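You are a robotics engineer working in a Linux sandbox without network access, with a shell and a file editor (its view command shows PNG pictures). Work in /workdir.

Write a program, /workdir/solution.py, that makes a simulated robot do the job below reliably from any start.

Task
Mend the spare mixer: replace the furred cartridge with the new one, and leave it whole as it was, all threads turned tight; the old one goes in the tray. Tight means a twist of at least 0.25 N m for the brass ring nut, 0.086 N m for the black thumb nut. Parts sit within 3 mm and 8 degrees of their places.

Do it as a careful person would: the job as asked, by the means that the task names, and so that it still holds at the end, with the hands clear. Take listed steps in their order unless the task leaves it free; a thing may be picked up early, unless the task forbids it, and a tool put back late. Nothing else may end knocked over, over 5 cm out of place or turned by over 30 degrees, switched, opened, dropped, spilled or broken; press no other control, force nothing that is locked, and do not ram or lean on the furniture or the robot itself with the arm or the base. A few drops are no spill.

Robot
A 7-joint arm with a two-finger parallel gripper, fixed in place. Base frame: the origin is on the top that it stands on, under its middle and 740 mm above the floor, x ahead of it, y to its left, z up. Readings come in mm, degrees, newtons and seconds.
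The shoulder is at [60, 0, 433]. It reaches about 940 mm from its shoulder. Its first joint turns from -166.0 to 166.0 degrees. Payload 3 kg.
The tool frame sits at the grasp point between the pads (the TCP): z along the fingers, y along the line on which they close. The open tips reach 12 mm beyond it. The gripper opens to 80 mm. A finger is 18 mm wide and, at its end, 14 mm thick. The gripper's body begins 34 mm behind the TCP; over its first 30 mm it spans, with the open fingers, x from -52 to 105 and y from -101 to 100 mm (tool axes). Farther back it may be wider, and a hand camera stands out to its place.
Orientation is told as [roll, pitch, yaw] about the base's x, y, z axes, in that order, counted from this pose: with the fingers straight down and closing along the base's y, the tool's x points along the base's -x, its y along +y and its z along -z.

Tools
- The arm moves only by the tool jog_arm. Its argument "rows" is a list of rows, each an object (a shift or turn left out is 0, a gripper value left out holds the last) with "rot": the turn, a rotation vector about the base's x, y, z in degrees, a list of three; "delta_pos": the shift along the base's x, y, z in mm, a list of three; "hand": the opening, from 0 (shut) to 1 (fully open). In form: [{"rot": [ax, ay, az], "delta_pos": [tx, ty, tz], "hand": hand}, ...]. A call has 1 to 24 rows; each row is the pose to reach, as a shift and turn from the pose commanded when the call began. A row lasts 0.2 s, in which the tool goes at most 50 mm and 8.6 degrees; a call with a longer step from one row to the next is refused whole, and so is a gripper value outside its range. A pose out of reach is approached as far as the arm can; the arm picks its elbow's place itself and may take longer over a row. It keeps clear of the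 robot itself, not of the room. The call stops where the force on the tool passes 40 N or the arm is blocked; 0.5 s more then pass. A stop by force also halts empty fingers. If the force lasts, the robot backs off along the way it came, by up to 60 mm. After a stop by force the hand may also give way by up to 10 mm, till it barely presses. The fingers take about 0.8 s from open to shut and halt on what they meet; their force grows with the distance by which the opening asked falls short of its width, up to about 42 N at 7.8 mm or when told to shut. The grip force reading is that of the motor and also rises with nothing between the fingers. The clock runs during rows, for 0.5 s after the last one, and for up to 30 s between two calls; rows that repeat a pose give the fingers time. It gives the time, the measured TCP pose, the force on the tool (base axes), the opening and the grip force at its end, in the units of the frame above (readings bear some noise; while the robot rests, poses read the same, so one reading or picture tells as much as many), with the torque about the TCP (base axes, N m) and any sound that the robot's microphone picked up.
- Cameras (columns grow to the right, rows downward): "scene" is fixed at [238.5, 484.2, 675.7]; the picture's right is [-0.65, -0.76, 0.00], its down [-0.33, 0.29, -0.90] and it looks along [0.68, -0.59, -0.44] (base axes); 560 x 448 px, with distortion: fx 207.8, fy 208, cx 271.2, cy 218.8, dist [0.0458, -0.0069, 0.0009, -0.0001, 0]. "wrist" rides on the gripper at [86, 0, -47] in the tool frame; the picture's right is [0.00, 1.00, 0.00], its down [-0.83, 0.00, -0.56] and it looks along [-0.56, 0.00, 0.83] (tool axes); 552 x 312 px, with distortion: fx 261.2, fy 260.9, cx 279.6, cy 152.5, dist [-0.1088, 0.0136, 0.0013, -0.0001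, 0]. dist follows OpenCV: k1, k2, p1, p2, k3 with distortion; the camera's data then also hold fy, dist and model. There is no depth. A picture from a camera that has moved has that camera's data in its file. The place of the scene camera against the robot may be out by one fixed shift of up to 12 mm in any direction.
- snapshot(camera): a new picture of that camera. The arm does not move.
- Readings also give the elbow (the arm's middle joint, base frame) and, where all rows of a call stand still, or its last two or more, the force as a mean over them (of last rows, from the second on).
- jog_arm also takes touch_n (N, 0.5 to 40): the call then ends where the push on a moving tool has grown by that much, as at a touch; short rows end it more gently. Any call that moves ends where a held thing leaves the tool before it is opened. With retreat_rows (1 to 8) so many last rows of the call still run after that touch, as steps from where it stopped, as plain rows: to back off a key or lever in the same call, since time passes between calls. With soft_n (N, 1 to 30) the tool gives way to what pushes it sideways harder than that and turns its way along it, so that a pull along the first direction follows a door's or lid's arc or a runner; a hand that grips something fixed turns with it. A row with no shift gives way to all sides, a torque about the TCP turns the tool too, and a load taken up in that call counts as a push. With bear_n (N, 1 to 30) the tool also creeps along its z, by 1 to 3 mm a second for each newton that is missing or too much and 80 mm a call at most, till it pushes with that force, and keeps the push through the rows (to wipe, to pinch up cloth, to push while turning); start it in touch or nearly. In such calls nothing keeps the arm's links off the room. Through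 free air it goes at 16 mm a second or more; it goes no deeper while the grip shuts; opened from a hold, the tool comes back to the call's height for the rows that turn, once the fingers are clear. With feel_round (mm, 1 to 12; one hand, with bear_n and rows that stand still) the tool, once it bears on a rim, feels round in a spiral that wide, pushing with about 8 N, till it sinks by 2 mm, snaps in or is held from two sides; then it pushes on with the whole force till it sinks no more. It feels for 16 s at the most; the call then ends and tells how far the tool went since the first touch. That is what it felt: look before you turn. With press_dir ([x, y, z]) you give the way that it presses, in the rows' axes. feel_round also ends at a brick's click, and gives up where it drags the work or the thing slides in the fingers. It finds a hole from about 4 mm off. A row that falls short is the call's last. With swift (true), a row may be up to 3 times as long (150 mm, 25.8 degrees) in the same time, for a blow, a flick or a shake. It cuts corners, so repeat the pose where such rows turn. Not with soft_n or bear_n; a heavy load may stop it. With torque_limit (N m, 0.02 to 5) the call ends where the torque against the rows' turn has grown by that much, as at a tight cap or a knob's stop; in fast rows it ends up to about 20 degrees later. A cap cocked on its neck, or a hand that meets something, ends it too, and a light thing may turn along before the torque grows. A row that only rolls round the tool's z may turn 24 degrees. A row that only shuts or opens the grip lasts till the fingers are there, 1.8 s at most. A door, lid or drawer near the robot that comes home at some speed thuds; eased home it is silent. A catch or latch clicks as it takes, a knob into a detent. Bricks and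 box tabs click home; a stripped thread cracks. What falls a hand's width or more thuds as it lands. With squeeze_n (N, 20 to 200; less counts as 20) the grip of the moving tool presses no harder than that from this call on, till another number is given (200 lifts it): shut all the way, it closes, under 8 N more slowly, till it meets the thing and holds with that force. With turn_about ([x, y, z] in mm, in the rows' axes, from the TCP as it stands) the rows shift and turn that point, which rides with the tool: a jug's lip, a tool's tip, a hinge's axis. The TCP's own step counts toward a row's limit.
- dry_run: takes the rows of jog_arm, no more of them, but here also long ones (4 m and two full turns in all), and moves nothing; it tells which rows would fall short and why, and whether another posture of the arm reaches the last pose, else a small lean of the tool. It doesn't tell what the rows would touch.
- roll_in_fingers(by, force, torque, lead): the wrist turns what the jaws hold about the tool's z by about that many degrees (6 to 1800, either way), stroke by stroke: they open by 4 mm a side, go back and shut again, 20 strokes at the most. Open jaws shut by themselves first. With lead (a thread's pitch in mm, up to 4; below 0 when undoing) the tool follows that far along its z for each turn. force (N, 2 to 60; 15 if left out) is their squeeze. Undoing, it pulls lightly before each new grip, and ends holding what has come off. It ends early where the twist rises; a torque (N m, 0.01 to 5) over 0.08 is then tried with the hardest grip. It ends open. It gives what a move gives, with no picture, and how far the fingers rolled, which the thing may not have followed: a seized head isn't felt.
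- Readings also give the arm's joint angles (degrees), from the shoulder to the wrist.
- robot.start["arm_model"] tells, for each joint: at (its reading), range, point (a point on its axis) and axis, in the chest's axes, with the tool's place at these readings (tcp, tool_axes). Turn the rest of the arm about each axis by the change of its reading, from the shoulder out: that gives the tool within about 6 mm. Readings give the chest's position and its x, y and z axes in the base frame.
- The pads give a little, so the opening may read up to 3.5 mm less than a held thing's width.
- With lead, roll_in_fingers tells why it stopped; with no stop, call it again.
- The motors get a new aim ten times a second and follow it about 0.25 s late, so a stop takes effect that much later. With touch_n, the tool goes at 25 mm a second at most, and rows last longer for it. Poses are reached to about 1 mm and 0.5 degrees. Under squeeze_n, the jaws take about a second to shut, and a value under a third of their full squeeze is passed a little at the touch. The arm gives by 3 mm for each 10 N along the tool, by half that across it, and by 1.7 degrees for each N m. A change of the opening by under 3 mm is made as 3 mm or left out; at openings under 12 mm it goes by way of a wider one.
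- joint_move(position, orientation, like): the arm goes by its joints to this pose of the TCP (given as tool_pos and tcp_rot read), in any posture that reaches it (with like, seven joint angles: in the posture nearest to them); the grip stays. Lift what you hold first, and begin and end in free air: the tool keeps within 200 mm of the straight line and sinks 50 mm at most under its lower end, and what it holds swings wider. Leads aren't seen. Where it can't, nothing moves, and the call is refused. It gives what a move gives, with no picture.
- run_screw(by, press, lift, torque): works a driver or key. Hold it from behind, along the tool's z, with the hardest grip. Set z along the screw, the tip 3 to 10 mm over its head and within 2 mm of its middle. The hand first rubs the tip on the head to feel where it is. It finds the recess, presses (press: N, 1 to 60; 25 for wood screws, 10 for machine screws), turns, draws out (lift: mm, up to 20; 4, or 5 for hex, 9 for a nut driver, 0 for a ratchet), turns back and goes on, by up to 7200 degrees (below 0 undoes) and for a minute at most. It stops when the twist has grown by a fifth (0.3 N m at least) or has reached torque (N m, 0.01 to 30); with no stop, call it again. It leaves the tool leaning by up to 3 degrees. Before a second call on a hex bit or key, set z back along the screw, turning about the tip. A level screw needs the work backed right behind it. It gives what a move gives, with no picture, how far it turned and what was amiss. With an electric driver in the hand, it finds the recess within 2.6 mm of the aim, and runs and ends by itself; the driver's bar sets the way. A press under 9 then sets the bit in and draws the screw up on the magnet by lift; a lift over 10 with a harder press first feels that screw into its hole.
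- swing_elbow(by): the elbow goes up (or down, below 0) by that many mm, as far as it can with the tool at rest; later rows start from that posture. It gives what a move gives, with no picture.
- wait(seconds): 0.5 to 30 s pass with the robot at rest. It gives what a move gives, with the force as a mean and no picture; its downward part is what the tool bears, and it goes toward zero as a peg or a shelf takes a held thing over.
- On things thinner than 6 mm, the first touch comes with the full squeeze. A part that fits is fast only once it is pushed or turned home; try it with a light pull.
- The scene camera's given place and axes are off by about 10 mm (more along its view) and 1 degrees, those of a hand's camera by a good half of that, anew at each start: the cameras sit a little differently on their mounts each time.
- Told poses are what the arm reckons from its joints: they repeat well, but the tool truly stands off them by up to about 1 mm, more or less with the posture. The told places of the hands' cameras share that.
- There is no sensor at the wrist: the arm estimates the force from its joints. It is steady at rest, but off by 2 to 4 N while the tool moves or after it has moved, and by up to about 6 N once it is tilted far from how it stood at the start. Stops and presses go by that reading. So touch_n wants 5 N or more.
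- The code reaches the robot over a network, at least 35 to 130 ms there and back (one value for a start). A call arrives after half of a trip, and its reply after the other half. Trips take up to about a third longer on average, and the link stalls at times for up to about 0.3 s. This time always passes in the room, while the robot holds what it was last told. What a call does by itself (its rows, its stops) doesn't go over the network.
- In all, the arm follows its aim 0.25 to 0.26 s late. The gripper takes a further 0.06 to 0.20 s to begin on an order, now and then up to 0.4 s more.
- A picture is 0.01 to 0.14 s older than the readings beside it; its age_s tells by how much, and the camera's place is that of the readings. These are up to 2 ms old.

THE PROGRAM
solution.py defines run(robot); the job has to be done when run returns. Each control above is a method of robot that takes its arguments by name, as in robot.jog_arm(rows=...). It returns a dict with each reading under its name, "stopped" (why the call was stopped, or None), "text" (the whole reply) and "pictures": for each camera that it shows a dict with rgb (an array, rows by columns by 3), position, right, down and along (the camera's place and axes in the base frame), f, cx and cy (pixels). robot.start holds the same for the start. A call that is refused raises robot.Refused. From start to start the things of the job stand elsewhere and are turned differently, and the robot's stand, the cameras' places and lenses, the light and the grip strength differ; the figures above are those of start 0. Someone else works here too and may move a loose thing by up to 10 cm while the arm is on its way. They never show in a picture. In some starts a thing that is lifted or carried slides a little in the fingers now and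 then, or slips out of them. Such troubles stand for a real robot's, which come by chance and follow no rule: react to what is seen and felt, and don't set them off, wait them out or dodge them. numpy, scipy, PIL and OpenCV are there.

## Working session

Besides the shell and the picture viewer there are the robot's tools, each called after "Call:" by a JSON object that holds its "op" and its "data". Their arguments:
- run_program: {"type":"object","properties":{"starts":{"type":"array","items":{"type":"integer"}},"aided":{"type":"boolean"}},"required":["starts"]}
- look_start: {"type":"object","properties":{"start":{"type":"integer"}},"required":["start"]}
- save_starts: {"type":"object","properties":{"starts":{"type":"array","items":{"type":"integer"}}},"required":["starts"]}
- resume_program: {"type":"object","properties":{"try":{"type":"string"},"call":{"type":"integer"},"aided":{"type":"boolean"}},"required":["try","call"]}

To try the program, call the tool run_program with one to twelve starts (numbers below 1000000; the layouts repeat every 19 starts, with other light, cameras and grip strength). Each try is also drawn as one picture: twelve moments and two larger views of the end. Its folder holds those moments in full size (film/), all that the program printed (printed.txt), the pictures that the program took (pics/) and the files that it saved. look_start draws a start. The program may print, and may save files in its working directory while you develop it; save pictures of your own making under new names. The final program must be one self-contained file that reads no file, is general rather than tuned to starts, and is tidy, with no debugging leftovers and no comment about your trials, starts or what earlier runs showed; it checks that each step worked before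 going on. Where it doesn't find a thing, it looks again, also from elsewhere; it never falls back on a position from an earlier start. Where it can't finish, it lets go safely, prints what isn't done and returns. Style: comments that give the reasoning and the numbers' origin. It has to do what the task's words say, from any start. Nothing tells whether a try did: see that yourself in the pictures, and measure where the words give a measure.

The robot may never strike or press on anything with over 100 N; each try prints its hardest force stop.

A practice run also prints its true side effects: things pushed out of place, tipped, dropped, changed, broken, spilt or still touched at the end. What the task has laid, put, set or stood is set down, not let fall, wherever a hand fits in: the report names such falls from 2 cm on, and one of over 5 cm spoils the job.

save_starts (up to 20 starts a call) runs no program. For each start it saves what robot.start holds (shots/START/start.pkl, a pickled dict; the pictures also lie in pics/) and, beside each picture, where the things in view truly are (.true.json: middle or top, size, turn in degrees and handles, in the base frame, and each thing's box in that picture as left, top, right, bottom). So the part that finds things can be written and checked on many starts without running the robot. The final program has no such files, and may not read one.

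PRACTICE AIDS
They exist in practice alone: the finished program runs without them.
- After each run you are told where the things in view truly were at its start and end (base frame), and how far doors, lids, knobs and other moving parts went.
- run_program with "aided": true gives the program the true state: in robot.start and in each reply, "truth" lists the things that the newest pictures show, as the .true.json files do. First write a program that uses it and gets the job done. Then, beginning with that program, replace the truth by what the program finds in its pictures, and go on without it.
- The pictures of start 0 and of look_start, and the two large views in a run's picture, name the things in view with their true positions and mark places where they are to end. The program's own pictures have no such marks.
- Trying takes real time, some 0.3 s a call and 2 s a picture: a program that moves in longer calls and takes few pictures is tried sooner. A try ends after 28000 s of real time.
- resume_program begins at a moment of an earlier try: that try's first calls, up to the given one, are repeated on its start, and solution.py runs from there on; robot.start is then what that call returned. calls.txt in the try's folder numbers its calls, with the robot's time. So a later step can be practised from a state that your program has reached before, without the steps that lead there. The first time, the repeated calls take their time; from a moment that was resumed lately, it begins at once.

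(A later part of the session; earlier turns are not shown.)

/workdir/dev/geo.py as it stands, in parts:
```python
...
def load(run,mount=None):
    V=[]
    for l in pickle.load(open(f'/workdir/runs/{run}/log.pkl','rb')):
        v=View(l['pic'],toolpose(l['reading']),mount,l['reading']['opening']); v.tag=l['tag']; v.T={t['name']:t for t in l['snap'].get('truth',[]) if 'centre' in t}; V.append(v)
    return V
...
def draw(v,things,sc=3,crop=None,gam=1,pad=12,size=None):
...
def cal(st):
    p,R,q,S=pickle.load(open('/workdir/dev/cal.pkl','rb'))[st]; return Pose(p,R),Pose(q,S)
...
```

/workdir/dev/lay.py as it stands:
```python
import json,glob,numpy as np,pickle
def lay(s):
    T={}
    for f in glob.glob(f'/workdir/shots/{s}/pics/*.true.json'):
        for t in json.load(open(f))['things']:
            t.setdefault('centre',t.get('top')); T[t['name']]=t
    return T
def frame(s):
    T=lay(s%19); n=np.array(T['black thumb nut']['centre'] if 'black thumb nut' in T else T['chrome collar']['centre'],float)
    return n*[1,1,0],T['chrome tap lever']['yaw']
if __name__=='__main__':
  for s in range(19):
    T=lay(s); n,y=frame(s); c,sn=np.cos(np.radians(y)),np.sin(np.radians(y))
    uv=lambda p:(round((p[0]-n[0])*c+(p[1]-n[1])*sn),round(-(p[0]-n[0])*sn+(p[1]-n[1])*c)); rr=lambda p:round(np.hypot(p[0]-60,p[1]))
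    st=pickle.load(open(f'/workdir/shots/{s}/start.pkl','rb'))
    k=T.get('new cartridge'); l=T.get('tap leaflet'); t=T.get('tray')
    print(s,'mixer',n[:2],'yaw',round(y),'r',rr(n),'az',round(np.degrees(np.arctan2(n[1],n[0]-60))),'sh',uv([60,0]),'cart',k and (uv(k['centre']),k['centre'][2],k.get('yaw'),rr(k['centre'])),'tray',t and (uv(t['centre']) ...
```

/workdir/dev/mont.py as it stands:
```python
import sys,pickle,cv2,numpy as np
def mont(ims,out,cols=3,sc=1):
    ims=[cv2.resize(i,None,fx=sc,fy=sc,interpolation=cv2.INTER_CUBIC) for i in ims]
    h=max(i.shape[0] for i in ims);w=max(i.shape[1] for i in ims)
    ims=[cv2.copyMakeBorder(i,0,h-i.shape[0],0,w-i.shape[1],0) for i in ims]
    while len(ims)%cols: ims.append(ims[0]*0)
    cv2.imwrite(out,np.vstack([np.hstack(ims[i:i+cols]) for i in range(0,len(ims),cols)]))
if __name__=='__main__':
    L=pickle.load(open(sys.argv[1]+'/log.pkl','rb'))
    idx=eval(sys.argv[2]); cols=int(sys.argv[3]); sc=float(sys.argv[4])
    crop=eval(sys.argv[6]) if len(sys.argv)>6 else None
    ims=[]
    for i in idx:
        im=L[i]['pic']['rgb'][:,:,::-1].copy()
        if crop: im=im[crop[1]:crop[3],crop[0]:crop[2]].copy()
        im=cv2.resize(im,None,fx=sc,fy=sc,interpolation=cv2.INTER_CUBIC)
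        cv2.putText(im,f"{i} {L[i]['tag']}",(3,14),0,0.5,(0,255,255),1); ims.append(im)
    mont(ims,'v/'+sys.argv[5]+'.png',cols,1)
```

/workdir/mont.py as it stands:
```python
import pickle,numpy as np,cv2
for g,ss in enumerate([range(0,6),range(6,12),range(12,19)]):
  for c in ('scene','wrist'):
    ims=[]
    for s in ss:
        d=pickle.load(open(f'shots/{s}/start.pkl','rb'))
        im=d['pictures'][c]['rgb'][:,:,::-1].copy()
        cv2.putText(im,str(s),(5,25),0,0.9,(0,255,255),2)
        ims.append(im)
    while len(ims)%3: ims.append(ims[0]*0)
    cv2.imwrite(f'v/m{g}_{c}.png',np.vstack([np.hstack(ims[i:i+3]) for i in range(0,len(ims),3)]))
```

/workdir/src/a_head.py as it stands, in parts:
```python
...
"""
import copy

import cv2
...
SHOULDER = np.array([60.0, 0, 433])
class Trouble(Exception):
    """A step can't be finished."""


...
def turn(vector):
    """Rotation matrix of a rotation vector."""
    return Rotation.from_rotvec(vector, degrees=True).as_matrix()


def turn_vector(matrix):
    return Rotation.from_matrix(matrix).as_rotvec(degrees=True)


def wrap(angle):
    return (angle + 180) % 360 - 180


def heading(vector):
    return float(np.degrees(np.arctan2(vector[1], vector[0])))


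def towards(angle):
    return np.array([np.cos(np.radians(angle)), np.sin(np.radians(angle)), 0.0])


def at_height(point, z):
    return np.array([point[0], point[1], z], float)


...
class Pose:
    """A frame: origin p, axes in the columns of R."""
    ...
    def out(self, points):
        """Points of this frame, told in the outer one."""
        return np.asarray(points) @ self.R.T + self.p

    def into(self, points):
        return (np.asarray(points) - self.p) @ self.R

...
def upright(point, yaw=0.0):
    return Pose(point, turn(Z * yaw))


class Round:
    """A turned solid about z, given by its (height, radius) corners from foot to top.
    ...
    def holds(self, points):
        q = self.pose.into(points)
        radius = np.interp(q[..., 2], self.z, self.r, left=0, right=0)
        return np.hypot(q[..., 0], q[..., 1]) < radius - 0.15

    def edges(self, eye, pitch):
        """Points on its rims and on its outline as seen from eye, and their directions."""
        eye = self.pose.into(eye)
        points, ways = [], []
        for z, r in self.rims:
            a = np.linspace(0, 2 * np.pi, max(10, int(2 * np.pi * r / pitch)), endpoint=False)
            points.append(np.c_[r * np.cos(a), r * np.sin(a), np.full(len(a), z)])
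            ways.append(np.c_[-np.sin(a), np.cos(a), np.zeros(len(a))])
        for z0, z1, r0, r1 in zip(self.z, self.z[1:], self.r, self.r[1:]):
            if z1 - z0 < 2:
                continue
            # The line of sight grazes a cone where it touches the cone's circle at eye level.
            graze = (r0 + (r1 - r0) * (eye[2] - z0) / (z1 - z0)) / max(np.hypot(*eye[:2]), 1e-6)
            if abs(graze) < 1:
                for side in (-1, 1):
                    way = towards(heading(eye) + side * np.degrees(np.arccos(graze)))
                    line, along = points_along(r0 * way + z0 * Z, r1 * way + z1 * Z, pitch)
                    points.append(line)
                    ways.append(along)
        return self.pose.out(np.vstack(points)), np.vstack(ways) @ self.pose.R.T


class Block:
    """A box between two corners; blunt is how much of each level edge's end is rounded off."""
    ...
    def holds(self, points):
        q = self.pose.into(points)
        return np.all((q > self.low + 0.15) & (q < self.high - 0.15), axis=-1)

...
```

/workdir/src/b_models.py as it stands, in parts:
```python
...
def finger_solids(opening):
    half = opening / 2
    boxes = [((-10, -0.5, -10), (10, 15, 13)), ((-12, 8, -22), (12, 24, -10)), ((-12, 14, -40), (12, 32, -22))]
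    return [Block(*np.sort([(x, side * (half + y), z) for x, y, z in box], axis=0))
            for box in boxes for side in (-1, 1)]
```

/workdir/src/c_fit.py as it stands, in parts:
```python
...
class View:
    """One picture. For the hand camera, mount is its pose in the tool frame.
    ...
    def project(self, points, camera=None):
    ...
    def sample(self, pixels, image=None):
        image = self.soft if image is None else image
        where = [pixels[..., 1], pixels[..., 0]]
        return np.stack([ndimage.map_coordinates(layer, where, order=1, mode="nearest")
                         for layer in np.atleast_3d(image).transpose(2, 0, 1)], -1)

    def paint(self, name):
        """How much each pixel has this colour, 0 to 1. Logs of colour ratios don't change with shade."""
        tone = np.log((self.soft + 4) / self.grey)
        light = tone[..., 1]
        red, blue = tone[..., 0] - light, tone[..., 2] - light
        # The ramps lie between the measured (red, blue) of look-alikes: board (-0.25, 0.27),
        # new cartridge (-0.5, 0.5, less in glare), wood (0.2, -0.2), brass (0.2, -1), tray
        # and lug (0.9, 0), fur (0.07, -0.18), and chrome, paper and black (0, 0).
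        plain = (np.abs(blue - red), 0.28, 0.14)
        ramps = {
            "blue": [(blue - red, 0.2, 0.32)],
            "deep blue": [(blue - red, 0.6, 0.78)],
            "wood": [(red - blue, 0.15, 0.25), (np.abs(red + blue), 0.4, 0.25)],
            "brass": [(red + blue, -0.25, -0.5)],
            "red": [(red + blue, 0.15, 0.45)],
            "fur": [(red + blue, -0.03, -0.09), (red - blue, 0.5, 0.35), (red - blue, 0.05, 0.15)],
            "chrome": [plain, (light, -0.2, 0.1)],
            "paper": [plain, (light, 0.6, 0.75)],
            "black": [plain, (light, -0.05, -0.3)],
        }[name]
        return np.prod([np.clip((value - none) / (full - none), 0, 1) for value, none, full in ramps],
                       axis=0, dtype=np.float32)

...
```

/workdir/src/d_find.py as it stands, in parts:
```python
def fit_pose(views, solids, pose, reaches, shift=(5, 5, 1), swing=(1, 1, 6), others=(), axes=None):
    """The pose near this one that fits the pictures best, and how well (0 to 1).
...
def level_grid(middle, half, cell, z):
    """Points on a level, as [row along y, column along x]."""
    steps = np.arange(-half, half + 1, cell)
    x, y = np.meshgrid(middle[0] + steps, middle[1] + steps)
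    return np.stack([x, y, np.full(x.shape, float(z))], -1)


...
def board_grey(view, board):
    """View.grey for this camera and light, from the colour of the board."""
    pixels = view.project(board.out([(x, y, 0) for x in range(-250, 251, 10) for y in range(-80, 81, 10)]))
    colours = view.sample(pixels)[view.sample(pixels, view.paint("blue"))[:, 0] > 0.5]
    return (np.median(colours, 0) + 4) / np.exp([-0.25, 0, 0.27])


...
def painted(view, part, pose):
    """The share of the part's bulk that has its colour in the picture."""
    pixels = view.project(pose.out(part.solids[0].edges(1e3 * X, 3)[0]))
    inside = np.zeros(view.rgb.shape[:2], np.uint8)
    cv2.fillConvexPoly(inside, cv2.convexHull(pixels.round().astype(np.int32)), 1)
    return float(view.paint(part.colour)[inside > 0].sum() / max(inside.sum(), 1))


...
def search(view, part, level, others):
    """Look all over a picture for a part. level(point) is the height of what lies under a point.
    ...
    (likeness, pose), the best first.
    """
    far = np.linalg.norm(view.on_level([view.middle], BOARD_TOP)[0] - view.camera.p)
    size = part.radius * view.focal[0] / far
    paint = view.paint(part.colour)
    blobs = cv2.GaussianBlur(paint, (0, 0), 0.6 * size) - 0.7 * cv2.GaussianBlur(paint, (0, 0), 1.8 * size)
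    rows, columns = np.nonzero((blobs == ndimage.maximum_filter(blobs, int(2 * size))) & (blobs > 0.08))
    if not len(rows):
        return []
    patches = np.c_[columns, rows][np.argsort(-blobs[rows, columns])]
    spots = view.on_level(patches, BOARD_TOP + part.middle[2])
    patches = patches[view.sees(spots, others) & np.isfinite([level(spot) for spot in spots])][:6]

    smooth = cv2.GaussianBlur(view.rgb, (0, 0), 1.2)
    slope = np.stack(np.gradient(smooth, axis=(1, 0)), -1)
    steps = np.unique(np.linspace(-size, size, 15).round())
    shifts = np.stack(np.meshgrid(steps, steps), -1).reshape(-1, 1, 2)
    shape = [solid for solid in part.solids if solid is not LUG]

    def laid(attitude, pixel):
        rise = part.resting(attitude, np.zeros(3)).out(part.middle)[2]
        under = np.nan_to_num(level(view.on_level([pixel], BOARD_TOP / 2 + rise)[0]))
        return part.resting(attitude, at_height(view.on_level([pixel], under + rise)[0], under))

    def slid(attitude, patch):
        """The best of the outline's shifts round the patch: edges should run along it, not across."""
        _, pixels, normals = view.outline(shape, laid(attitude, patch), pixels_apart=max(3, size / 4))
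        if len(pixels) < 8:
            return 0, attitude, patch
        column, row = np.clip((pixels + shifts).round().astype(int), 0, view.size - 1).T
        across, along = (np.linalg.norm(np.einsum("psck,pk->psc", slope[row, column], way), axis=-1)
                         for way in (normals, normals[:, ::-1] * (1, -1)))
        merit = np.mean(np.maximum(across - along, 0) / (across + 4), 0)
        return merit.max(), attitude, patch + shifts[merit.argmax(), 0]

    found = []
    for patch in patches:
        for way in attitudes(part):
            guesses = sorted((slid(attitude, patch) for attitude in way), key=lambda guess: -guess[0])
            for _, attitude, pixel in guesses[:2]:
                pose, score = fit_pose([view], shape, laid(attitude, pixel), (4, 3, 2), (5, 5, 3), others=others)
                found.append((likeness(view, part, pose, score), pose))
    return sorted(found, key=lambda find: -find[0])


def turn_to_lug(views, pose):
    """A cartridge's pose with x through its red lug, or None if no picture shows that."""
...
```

```bash
cd /workdir && cat > dev/g9.py <<'E'
exec(open('dev/geo.py').read())
from lay import lay,frame
items=[];ims=[]
for st in (19,21,30):
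    m,q=cal(st); V=load(f'012_start{st}',m); v=V[0]
    v.grey=board_grey(V[0],q@Pose((30,0,10))); t=lay(st%19)['new cartridge']
    def level(p):
        u=q.into(p); return 10. if BOARD.holds(at_height(u,5)) else 0. if u[1]>-200 and -500<u[0]<600 and u[1]<400 else np.nan
    F=search(v,NEW,level,[(WHOLE,q)]); p0=upright(np.array(t['centre'])-40*Z-1.5*towards(t['yaw']),t['yaw'])
    p,s=fit_pose([v],CARTRIDGE,p0,(3,2)); print(s,painted(v,NEW,p),p.p-p0.p)
    ims+=[draw(v,[(CARTRIDGE,x)],crop='auto',size=350) for x in (F[0][1],p)]
mont(ims,'v/a.png',6,.8)
E
python dev/g9.py
```

```text
0.7052631378173828 0.21799122602090068 [ 0.48925267 -0.89265083 -0.02432736]
0.6702127456665039 0.2719829538480832 [1.6356039  0.55567041 0.03588892]
0.7792763710021973 0.5539192377134811 [1.08984799 0.00221515 0.00939592]
```

View /workdir/v/a.png

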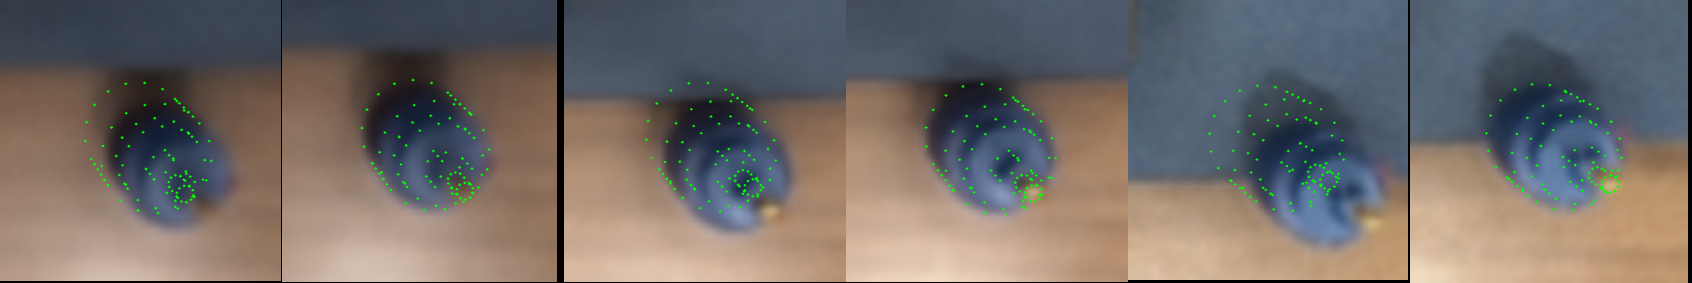

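```bash
cd /workdir && python - <<'E'
p='/workdir/src/d_find.py'; s=open(p).read()
s=s.replace('''"""The best of the outline's shifts round''','''"""The best few of the outline's shifts round''').replace("            return 0, attitude, patch\n","            return []\n")
s=s.replace('''        return merit.max(), attitude, patch + shifts[merit.argmax(), 0]
''','''        peaks = merit == ndimage.maximum_filter(merit.reshape(len(steps), -1), 3).ravel()
        return [(merit[i], attitude, patch + shifts[i, 0]) for i in np.flatnonzero(peaks)]
''').replace('''            guesses = sorted((slid(attitude, patch) for attitude in way), key=lambda guess: -guess[0])
            for _, attitude, pixel in guesses[:2]:''','''            guesses = [guess for attitude in way for guess in slid(attitude, patch)]
            for _, attitude, pixel in sorted(guesses, key=lambda guess: -guess[0])[:4]:''').replace("np.linspace(-size, size, 15)","np.linspace(-size, size, 19)").replace("(0, 0), 1.2)","(0, 0), max(0.8, size / 20))").replace("laid(attitude, pixel), (4, 3, 2)","laid(attitude, pixel), reaches").replace('''    shape = [solid for solid in part.solids if solid is not LUG]
''','''    reaches = (max(2, round(size / 6)), 2, 2)
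    shape = [solid for solid in part.solids if solid is not LUG]
''')
open(p,'w').write(s)
p='/workdir/src/a_head.py'; s=open(p).read()
s=s.replace("max(10, int(2 * np.pi * r / pitch))","max(6, int(2 * np.pi * r / pitch))")
open(p,'w').write(s)
p='/workdir/src/c_fit.py'; s=open(p).read()
s=s.replace("0.6, 0.78)","0.57, 0.75)")
open(p,'w').write(s)
E
python dev/g8.py 1 | grep -v "^[0-9]" | cut -c1-100
```

```text
   tray 0 0.95 2nd [0.71] [-1.6 -0.8 -0.9] tilt 1 yaw 45 45.0 0.1
   new  0 0.62 2nd [0.38] [-0.6 -1.4 -0.2] tilt 0 yaw None 30.0 0.3
   new  7 0.59 2nd [0.4] [-1.4 -1.3 -1. ] tilt 0 yaw 29 30.0 0.5
   new  8 0.65 2nd [0.38] [-1.7 -0.7 -1.3] tilt 0 yaw None 30.0 0.5
   new  9 0.63 2nd [0.38] [-1.5 -0.9 -0.3] tilt 0 yaw 36 30.0 0.5
   tray 0 0.62 2nd [0.59] [ 1.6 -1.4 -1.2] tilt 1 yaw 90 90.0 0.1
   new  0 0.76 2nd [0.44] [ 1.9 -1.1 -0.4] tilt 90 yaw None 97.0 0.3
   new  7 0.83 2nd [0.4] [ 1.1 -1.6 -2.8] tilt 91 yaw 98 97.0 0.5
   new  8 0.74 2nd [0.36] [-0.2 -0.9 -0.6] tilt 90 yaw 97 97.0 0.5
   new  9 0.61 2nd [0.38] [ 1.1 -1.4  0.3] tilt 90 yaw 97 97.0 0.5
   tray 0 0.73 2nd [0.61] [-0.8  0.9 -2.6] tilt 1 yaw 90 90.0 0.1
   new  0 0.61 2nd [0.48] [ 0.4 -0.4  0.1] tilt 0 yaw None 49.0 0.3
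   new  7 0.63 2nd [0.53] [-2.2 -0.6  0.2] tilt 0 yaw 50 49.0 0.5
   new  8 0.67 2nd [0.45] [-1.8 -0.6 -0.6] tilt 0 yaw 44 49.0 0.5
   new  9 0.66 2nd [0.37] [-2.1  0.  -0.2] tilt 0 yaw None 49.0 0.5
   tray 0 0.94 2nd [0.77] [ 0.1 -0.7 -2.3] tilt 1 yaw 90 90.0 0.1
   new  0 0.79 2nd [0.45] [ 3.   0.5 -2.5] tilt 90 yaw -89 -89.0 0.7
   new  7 0.72 2nd [0.48] [ 0.3 -0.  -4.7] tilt 91 yaw -83 -89.0 0.5
   new  8 0.65 2nd [0.48] [-0.4  0.7 -3.7] tilt 90 yaw -88 -89.0 1.7
   new  9 0.59 2nd [0.5] [-1.5  0.3 -2.3] tilt 90 yaw -89 -89.0 0.5
   tray 0 0.88 2nd [0.75] [-4.2  0.4 -2.6] tilt 1 yaw 90 90.0 0.1
   new  0 0.71 2nd [0.35] [-1.2 -1.9 -0.2] tilt 0 yaw 66 68.0 0.4
   new  7 0.69 2nd [0.41] [-3.2 -0.8 -0.7] tilt 0 yaw 69 68.0 0.5
   new  8 0.69 2nd [0.54] [-2.7 -0.8 -0.7] tilt 0 yaw None 68.0 0.5
   new  9 0.65 2nd [0.38] [-2.5  0.1 -0.2] tilt 0 yaw 69 68.0 0.5
   tray 0 0.95 2nd [0.8] [ 0.6 -1.5 -1.7] tilt 1 yaw 90 90.0 0.1
   new  0 0.78 2nd [0.48] [ 1.1 -1.9  0.1] tilt 0 yaw 27 27.0 0.4
   new  7 0.61 2nd [0.38] [-0.2 -1.1 -1.5] tilt 0 yaw None 27.0 0.5
   new  8 0.65 2nd [0.33] [-0.5 -1.7 -0.5] tilt 0 yaw 28 27.0 0.5
   new  9 0.66 2nd [0.38] [ 0.2 -0.8  0.7] tilt 0 yaw 27 27.0 0.6
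   tray 0 0.7 2nd [0.64] [  0.3  -2.3 -10.9] tilt 0 yaw 90 90.0 0.1
   new  0 0.7 2nd [0.47] [2.8 0.8 0.1] tilt 0 yaw -153 -155.0 0.4
   new  7 0.62 2nd [0.36] [ 2.4  0.7 -2.8] tilt 0 yaw -154 -155.0 0.5
   new  8 0.66 2nd [0.43] [ 1.   0.9 -2. ] tilt 0 yaw -155 -155.0 0.5
   new  9 0.66 2nd [0.37] [ 0.8  0.9 -0.9] tilt 0 yaw None -155.0 0.5
   tray 0 0.86 2nd [0.67] [-0.7 -0.5 -1.6] tilt 1 yaw 45 45.0 0.1
   new  0 0.75 2nd [0.45] [ 0.9 -2.5 -0.2] tilt 0 yaw None 62.0 0.4
   new  7 0.7 2nd [0.39] [-0.8 -1.  -0.2] tilt 0 yaw 63 62.0 0.5
   new  8 0.72 2nd [0.48] [-0.5 -1.3 -0. ] tilt 0 yaw None 62.0 0.5
   new  9 0.62 2nd [0.4] [-0.9 -0.5 -0.8] tilt 0 yaw None 62.0 0.5
   tray 0 0.78 2nd [0.65] [-2.   1.3 -1.2] tilt 0 yaw 45 45.0 0.1
   new  0 0.72 2nd [0.47] [ 3.6 -0.8 -9.8] tilt 0 yaw None 62.0 0.3
   new  7 0.68 2nd [0.46] [-1.  -0.4  0.1] tilt 0 yaw 68 62.0 0.5
   new  8 0.63 2nd [0.4] [-1.  -0.8 -0.2] tilt 0 yaw None 62.0 0.9
   new  9 0.69 2nd [0.4] [-0.6 -0.2 -1.1] tilt 0 yaw 65 62.0 0.8
   tray 0 0.64 2nd [0.55] [ 1.2  0.4 -1. ] tilt 0 yaw 156 -23.0 0.1
   new  0 0.77 2nd [0.4] [ 2.6 -0.5  0.5] tilt 90 yaw None 86.0 0.3
   new  7 0.62 2nd [0.43] [ 0.2 -1.8 -1.1] tilt 90 yaw None 86.0 0.4
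   new  8 0.68 2nd [0.35] [-0.2 -0.2  0. ] tilt 90 yaw None 86.0 0.4
   new  9 0.49 2nd [0.41] [-1.4 -0.5  0.2] tilt 90 yaw None 86.0 0.4
```

```bash
cd /workdir
cat dev/e7.py dev/e8.py; tail -c 1500 runs/010_start3/printed.txt; ls runs/010_start3; tail -5 runs/010_start3/calls.txt | cut -c1-300
```

```text
def script(a,robot):
        M=np.array([290.0,370,0.])
        a.go(M+Z*230,210); a.relax(); a.go(M+Z*195,hold=1); a.go(M+Z*181,step=1,touch_n=5,tag='nut on'); tell(a.snap('nut'),'thumb','lever')
        z=a.at[2]-1.5
        for i in range(4):
            a.go(hand=0)
            a.go(M+Z*(a.at[2]-1.5),hold=1)
            a.go(yaw=-30,astep=24,tag='turn')
            tell(a.snap('nut on'),'thumb')
            a.go(a.at,hand=28); a.go(yaw=210,astep=24)
        a.go(M+Z*181.5,hold=1)
        a.go(hand=0)
        for y in list(range(190,-60,-20)):
            sq=20 if y>0 else (30 if y>-25 else 200)
            a.go(yaw=y,astep=4,hold=1,hand=0,squeeze_n=sq); r=robot.snapshot(camera='wrist'); t=truth(r)
            print(y,a.last['tcp_rot'][2],a.at,a.last['ft_torque'][2],a.last['opening'],a.last['grip_force'],t['black thumb nut']['yaw'],t['chrome tap lever']['yaw'],t['chrome tap lever']['tilt'],a.last.get('heard'))
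def script(a,robot):
        M=np.array([290.2,370.1,0.])
        a.go(hand=28); a.go(M+Z*181,yaw=150,astep=8)
        for tq in (0.1,0.14,0.18,0.24,0.3,0.5):
            a.last=robot.roll_in_fingers(by=60,force=20,torque=tq,lead=0.7); a.sync()
            print(tq,[l for l in a.last['text'].split('\n') if not l.startswith(('elbow','chest','joint','tool_pos','contact_force','grip_force','mean force'))])
            tell(a.snap('x'),'thumb')
        a.go(M+Z*181,yaw=150,astep=8)
        a.go(hand=0,squeeze_n=200)
        for y in range(146,110,-4):
            a.go(yaw=y,astep=2,hold=1); r=robot.snapshot(camera='wrist'); t=truth(r)
            print(y,a.last['tcp_rot'][2],a.last['ft_torque'][2],a.last['opening'],a.last['grip_force'],t['black thumb nut']['yaw'],t['chrome tap lever']['yaw'],a.last.get('heard'))
urn [290.  370.  181.2] |t 442.4 p 289.5 370.3 182.4 r 0.0 -0.3 -30.1 F -2.5 -3.9 4.9 T 0.27 0.21 -0.18 o 17.3 g 18.0 q3 -44.2
      T black thumb nut [290.0, 370.0, 175.0] [18.0, 18.0, 14.0] yaw 94.0 tilt 0 [168.0, 182.0]
turn [290.  370.  181.2] |t 450.7 p 289.9 370.4 182.0 r -0.2 -0.1 -29.8 F -1.1 -1.8 5.2 T 0.05 0.22 0.03 o 17.3 g 18.1 q3 -44.4
      T black thumb nut [290.0, 370.0, 175.0] [18.0, 18.0, 14.0] yaw -146.0 tilt 0 [168.0, 182.0]
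turn [290.  370.  180.7] |t 459.9 p 289.5 370.7 181.4 r -0.2 0.0 -30.1 F -1.5 -3.7 5.4 T 0.17 0.0 -0.11 o 17.0 g 18.3 q3 -44.4
      T black thumb nut [290.0, 370.0, 174.0] [18.0, 18.0, 14.0] yaw -26.0 tilt 0 [167.0, 181.0]
190 -169.8 [290.3 370.2 181.4] -0.18 17.3 18.3 -46.0 86.0 1 None
170 169.9 [290.3 370.1 181.3] -0.17 17.3 18.3 -66.0 86.0 1 None
150 149.9 [290.3 370.1 181.3] 0.0 17.3 18.1 -86.0 86.0 0 None
130 130.0 [290.2 370.  181.3] -0.12 17.3 18.8 -106.0 86.0 0 None
110 109.9 [290.2 370.  181.2] 0.01 17.3 18.4 -126.0 86.0 0 None
90 90.2 [290.2 370.1 181.2] -0.07 17.0 18.0 -144.0 86.0 0 None
70 70.2 [290.2 370.3 181.2] 0.01 17.0 17.7 -151.0 86.0 0 None
50 50.3 [290.1 370.1 181.1] -0.06 17.3 19.6 -154.0 86.0 0 None
30 29.9 [290.1 370.2 181.1] -0.11 17.0 17.6 -154.0 86.0 0 None
10 10.2 [290.5 370.3 181.2] -0.14 17.3 18.7 -154.0 86.0 0 None
-10 -10.1 [290.7 370.1 181.2] -0.03 17.0 32.0 -161.0 86.0 0 None
-30 -29.9 [290.1 370.2 181.1] 0.05 16.7 30.8 -161.0 86.0 0 None
-50 -49.7 [290.1 370.2 181.2] 0.03 17.3 32.7 -163.0 86.0 0 None
calls.txt
film
film.png
log.pkl
pics
printed.txt
solution.py
386 486.2 s snapshot
387 488.0 s jog_arm
388 488.1 s snapshot
389 489.8 s jog_arm
390 489.9 s snapshot
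```

```bash
cd /workdir && cat > src/e_arm.py <<'E'


# -------------------------------------------------------------------- moving
# A pose of the hand is kept as an aim: [x, y, z, lean about x, lean about y, yaw]. The
# yaw isn't wrapped, since it tells how far the wrist is wound.

DOWN = np.diag([-1.0, 1, -1])       # the tool's axes with no lean and no yaw
WIDE = 80.0                         # the full opening
FIRM = 200                          # squeeze_n that lifts the limit


def aim_at(point, yaw, lean=(0, 0)):
    return np.array([*point, *lean[:2], yaw], float)


def raised(aim, by):
    return aim + aim_at(Z * by, 0)


def pose_of(aim):
    return Pose(aim[:3], turn([aim[3], aim[4], 0]) @ turn(Z * aim[5]) @ DOWN)


def easy_yaw(point):
    """The hand's yaw over this point with the last joint in mid range (-209 to 119)."""
    return heading(point - SHOULDER) + 45


def aim_of(pose, near_yaw=None):
    near_yaw = easy_yaw(pose.p) if near_yaw is None else near_yaw
    hinge = np.cross(-Z, pose.R[:, 2])
    lean = hinge * (180 - pose.tilt) / max(np.linalg.norm(hinge), 1e-9)
    yaw = heading((turn(-lean) @ pose.R @ DOWN)[:, 0])
    return aim_at(pose.p, near_yaw + wrap(yaw - near_yaw), lean)


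class Joints:
    """The arm's kinematics, from the model that the robot tells."""

    def __init__(self, start):
        model = start["arm_model"]
        chest = Pose(start["chest position"], np.transpose(start["chest axes"]))
        self.at, self.range = np.array(model["at"]), np.array(model["range"])
        self.points, self.axes = chest.out(model["point"]), np.array(model["axis"]) @ chest.R.T
        self.tool = chest @ Pose(model["tcp"], np.transpose(model["tool_axes"]))

    def posture(self, aim):
        """Joint angles for an aim with the elbow straight up, or None near the end of their range."""
        goal, bearing = pose_of(aim), heading(aim[:3] - SHOULDER)
        angles = np.array([bearing, 15, 0, 130, 0, 55, bearing - aim[5]])
        moving = [0, 1, 3, 4, 5, 6]
        for _ in range(25):
            link, points, axes = Pose(), [], []
            for point, axis, change in zip(self.points, self.axes, angles - self.at):
                points.append(link.out(point))
                axes.append(link.R @ axis)
                link = link @ Pose(point, turn(axis * change)) @ Pose(-point)
            tool = link @ self.tool
            miss = np.r_[goal.p - tool.p, turn_vector(goal.R @ tool.R.T)]
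            if np.abs(miss).max() < 0.2:
                inside = (angles > self.range[:, 0] + 8) & (angles < self.range[:, 1] - 8)
                # With the elbow straighter than 40 degrees the arm is at the end of its reach.
                return angles if inside.all() and angles[3] > 40 else None
            slopes = np.c_[np.radians(np.cross(axes, tool.p - points)), axes].T
            step = np.linalg.lstsq(slopes[:, moving], miss, rcond=1e-4)[0]
            angles[moving] += step * min(1, 20 / np.abs(step).max())
        return None


class Arm:
    """The robot's controls in terms of aims. It keeps the aim last given, since rows count from that."""

    def __init__(self, robot):
        self.robot = robot
        self.joints = Joints(robot.start)
        self.reply = robot.start
        self.aim = self.at
        self.holding = None
        self.mount = self.grey = None       # of the hand camera, once they are known

    @property
    def pose(self):
        attitude = Rotation.from_euler("xyz", self.reply["tcp_rot"], degrees=True).as_matrix()
        return Pose(self.reply["tool_pos"], attitude @ DOWN)

    @property
    def at(self):
        """The measured pose, as an aim."""
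        return aim_of(self.pose, heading(self.pose.p - SHOULDER) - self.reply["joint angles"][6])

    @property
    def opening(self):
        return self.reply["opening"]

    @property
    def upward_force(self):
        return self.reply["contact_force"][2]

    def look(self):
        picture = self.robot.snapshot(camera="wrist")["pictures"]["wrist"]
        return View(picture, self.pose, self.mount, self.opening, self.grey)

    def note(self, reply):
        """Keep a reply. Fingers that have shut on nothing have lost what they held."""
        self.reply = reply
        if self.holding and (self.opening < self.holding.width / 2 or "left" in str(reply["stopped"])):
            part, self.holding, self.aim = self.holding, None, self.at
            raise Setback(f"the {part.name} has slipped out of the fingers")

    def follow(self, aims, opening=None, **options):
        """Go through these aims, a row each. Tells whether the hand got to the end unstopped."""
        hand = {} if opening is None else {"hand": float(np.clip(opening / WIDE, 0, 1))}
        for first in range(0, len(aims), 24):
            start, batch = pose_of(self.aim), aims[first:first + 24]
            rows = [{"delta_pos": (goal.p - start.p).tolist(),
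                     "rot": turn_vector(goal.R @ start.R.T).tolist(), **hand} for goal in map(pose_of, batch)]
            self.note(self.robot.jog_arm(rows=rows, **options))
            short = "out of reach" in self.reply["text"]
            self.aim = self.at if short or self.reply["stopped"] else np.array(batch[-1])
            if short:
                raise Setback("a pose was out of the arm's reach")
            if self.reply["stopped"]:
                return False
        return True

    def go(self, aim, step=40.0, rest=0, **options):
        """Go straight to an aim by so many mm a row, and stay there for rest rows."""
        way = aim - self.aim
        only_rolls = np.abs(way[:5]).max() < 1e-6 and np.abs(aim[3:5]).max() < 1e-6
        rows = int(max(np.linalg.norm(way[:3]) / step, np.linalg.norm(way[3:]) / (22 if only_rolls else 7.5))) + 1
        return self.follow([self.aim + way * min(1, row / rows) for row in range(1, rows + rest + 1)], **options)

    def settle(self, aim):
        """In free air, bring the reading onto the aim: friction leaves the arm up to 1 mm off."""
        for _ in range(3):
            miss = np.abs(aim - self.at)
            if miss[:2].max() < 0.25 and miss[2:].max() < 0.5:
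                break
            self.aim = self.at
            self.go(aim, rest=1)
        self.aim = np.array(aim)

    def straighten(self):
        """In free air, put the elbow back up. It creeps aside as the arm works, which uses up the wrist's range."""
        angles = self.joints.posture(self.aim)
        if abs(self.reply["joint angles"][2]) > 15 and angles is not None:
            goal = pose_of(self.aim)
            orientation = Rotation.from_matrix(goal.R @ DOWN).as_euler("xyz", degrees=True)
            with contextlib.suppress(self.robot.Refused):
                self.note(self.robot.joint_move(position=goal.p.tolist(), orientation=orientation.tolist(),
                                                like=angles.tolist()))

    def shut(self, squeeze=FIRM):
        self.go(self.aim, rest=1, opening=0, squeeze_n=squeeze)

    def open(self, opening):
        self.holding = None
        self.go(self.aim, opening=opening)
E
python - <<'E'
p='/workdir/src/a_head.py'; s=open(p).read()
s=s.replace("import copy\n","import contextlib\nimport copy\n")
s=s.replace('''    """A step can't be finished."""
''','''    """The job can't be finished."""


class Setback(Exception):
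    """A step went wrong, but may be tried again."""
''')
s=s.replace('''    def edges(self, eye, pitch):
        lines = []''','''    def distance(self, points):
        """How far the nearest of these points is from it."""
        q = self.pose.into(points)
        outside = np.maximum(np.maximum(self.low - q, q - self.high), 0)
        return np.sqrt(np.einsum("ij,ij->i", outside, outside).min(initial=1e6))

    @property
    def corners(self):
        return self.pose.out(np.where(list(np.ndindex(2, 2, 2)), self.high, self.low))

    def edges(self, eye, pitch):
        lines = []''')
open(p,'w').write(s)
E
cat > src/f_bench.py <<'E'


# ----------------------------------------------------------------- the bench

# The gripper's body as specified, then room for the camera and the wrist behind it.
HAND = [Block((-52, -101, -64), (105, 101, -34)), Block((-55, -103, -130), (118, 103, -64)),
        Block((-65, -65, -290), (65, 65, -130))]
# The robot's own foot plate, which juts out over the table, and its first link.
STAND = [Block((-190, -110, 0), (160, 232, 100)), Round((100, 95), (500, 95), pose=Pose(SHOULDER * X))]


def hull_points(solids):
    """Points along the solids' edges and down their round sides."""
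    points = [solid.edges(1e3 * towards(yaw), 8)[0] for solid in solids for yaw in (0, 45, 90, 135)]
    return np.unique(np.vstack(points).round(), axis=0)


class Bench:
    """What stands where, and how much room that leaves the hand."""

    CELL, HALF = 10, 600        # of the map of the table round the mixer

    def __init__(self, mixer, views):
        self.mixer = mixer
        self.where = {part: self.seat(part) for part in (OLD, RING_NUT, COLLAR, LEVER, THUMB_NUT)}
        self.table = self.map_table(views)
        self.fixed = np.vstack([hull_points(STAND), mixer.out(hull_points(BODY + [NECK])), self.map_paper(views)])

    def map_table(self, views):
        """The cells that show wood or board. The closing bridges glare and what stands on them."""
        grid = self.mixer.out(level_grid((0, 0), self.HALF, self.CELL, 0))
        top = np.any([view.sees(grid) & (view.sample(view.project(grid), bare_top(view))[..., 0] > 0.5)
                      for view in views], axis=0)
        pieces = ndimage.label(ndimage.binary_opening(top, iterations=2))[0]
        top = pieces == np.argmax(np.bincount(pieces.ravel())[1:]) + 1
        return ndimage.binary_fill_holes(ndimage.binary_closing(top, np.ones((3, 15))))

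    def map_paper(self, views):
        """Points where the leaflet may be: most pictures show paper there, and none sees through to the table."""
        space = np.vstack([level_grid(self.mixer.p, 480, 15, z).reshape(-1, 3) for z in range(15, 280, 20)])
        seen, paper, clear = np.zeros((3, len(space)))
        for view in views:
            sees, pixels = view.sees(space), view.project(space)
            sheet = cv2.morphologyEx(view.paint("paper"), cv2.MORPH_CLOSE, np.ones((45, 45)))   # over its drawings
            seen += sees
            paper += sees * view.sample(pixels, sheet)[:, 0]
            clear += sees * view.sample(pixels, cv2.erode(bare_top(view), np.ones((7, 7))))[:, 0]
        full = ((paper > np.maximum(1.5, 0.7 * seen)) & (clear < 0.5)).reshape(14, 65, 65)
        full = ndimage.binary_opening(full, np.ones((1, 3, 3)))
        return space[(full & ~ndimage.binary_erosion(full)).ravel()]

    def seat(self, part):
        return self.mixer @ Pose(Z * part.seat)

    def levels(self, points):
        """The height of what lies under these points; nan beyond the table."""
        local = self.mixer.into(points)
        column, row = np.clip(np.round((local[:, :2] + self.HALF) / self.CELL).astype(int), 0, len(self.table) - 1).T
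        levels = np.where(self.table[row, column], 0.0, np.nan)
        for block in (BOARD, BODY[0]):
            levels[np.all((local > block.low)[:, :2] & (local < block.high)[:, :2], 1)] = block.high[2]
        if TRAY in self.where:
            tray = self.where[TRAY]
            levels[np.all(np.abs(tray.into(points)[:, :2]) < TRAY.solids[0].high[:2], 1)] = tray.p[2] + TRAY_FLOOR
        return levels

    def level(self, point):
        return self.levels(np.array([point]))[0]

    def things(self, but=None):
        """The (solids, pose) that may hide something in a picture."""
        return [(BODY + [NECK], self.mixer)] + [(part.solids, pose) for part, pose in self.where.items()
                                                if part is not but]

    def obstacles(self, but=None):
        return np.vstack([self.fixed] + [pose.out(part.points) for part, pose in self.where.items()
                                         if part is not but])

    def room(self, aim, obstacles, opening, load=()):
        """The least gap between the obstacles and the hand with its fingers and the blocks of its load."""
        tool = pose_of(aim)
        near = tool.into(obstacles[np.sum((obstacles - tool.out(-100 * Z)) ** 2, 1) < 250 ** 2])
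        corners = tool.out(np.vstack([block.corners for block in HAND]))
        return min(np.min(corners[:, 2] - np.nan_to_num(self.levels(corners))),
                   *(block.distance(near) for block in (*HAND, *finger_solids(opening), *load)))


def bare_top(view):
    return np.maximum(view.paint("wood"), view.paint("blue"))
E
cat > dev/g10.py <<'E'
exec(open('dev/geo.py').read())
from lay import lay,frame
import time
ims=[]
for st in (19,20,21,23,24,25,28,29,30,31):
    m,q=cal(st); V=load(f'012_start{st}',m)[:7]; g=board_grey(V[0],q@Pose((30,0,10)))
    for v in V: v.grey=g
    t=time.time(); B=Bench(q,V); t1=time.time()-t; P=q.into(B.fixed); 
    im=np.repeat(B.table[...,None]*60,3,2).astype('u1'); im=cv2.resize(im,None,fx=3,fy=3,interpolation=0)
    for p in P[np.argsort(P[:,2])]: cv2.circle(im,(int((p[0]+600)*.3),int((p[1]+600)*.3)),1,[int(c) for c in cv2.applyColorMap(np.uint8([[min(255,p[2])]]),2)[0,0]],-1)
    L=[v.T['tap leaflet'] for v in V if 'tap leaflet' in v.T][0]; c=q.into(upright(L['centre'],L['yaw']).out([[-210,-96,0],[210,-96,0],[210,96,0],[-210,96,0]]))
    cv2.polylines(im,[((c[:,:2]+600)*.3).astype(np.int32)],True,(255,255,255))
    t=time.time(); O=B.obstacles(); r=B.room(aim_at(q.out([-110,-40,24]),q.yaw),O,30); print(st,len(P),round(t1,1),round(r),round(time.time()-t,4))
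    ims.append(im[::-1])
mont(ims,'v/a.png',5)
s=pickle.load(open('shots/3/start.pkl','rb')); J=Joints(s)
for a in (aim_at([290,370,181],90),aim_at([340,745,76],90),aim_at([340,745,200],90),aim_at([250,190,24],45),aim_at([440,400,73],180,(0,70)),aim_at([440,400,73],0,(0,70))): t=time.time(); print(J.posture(a),round(time.time()-t,3),aim_of(pose_of(a)).round(1))
E
python dev/g10.py
```

```text
19 3035 1.0 24 0.0011
20 2901 1.0 24 0.001
21 2298 0.8 19 0.001
23 2437 1.0 16 0.001
24 1481 0.8 24 0.0009
25 2782 0.9 24 0.0009
28 2625 0.8 0 0.001
29 3163 1.0 24 0.001
30 2761 0.8 0 0.0011
31 2292 1.1 24 0.0014
[ 5.81571413e+01  1.19377968e+01  0.00000000e+00  1.49310044e+02
 -4.76188609e-03  1.87452925e+01 -3.18567714e+01] 0.005 [290. 370. 181.   0.  -0.  90.]
None 0.02 [340. 745.  76.   0.  -0.  90.]
[ 6.94176235e+01  6.64576499e+01  0.00000000e+00  4.69006197e+01
 -7.17105594e-03  6.66370944e+01 -2.05946429e+01] 0.005 [340. 745. 200.   0.  -0.  90.]
None 0.009 [250. 190.  24.   0.  -0.  45.]
[  33.63243183   75.56271695    0.           59.35056531   33.20607
  108.21977106 -155.62802859] 0.007 [440. 400.  73.   0.  70. 180.]
[ 33.63282661  75.5579295    0.          59.35677772  33.20617612
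 108.21842059  24.37140343] 0.002 [440. 400.  73.   0.  70.   0.]
```

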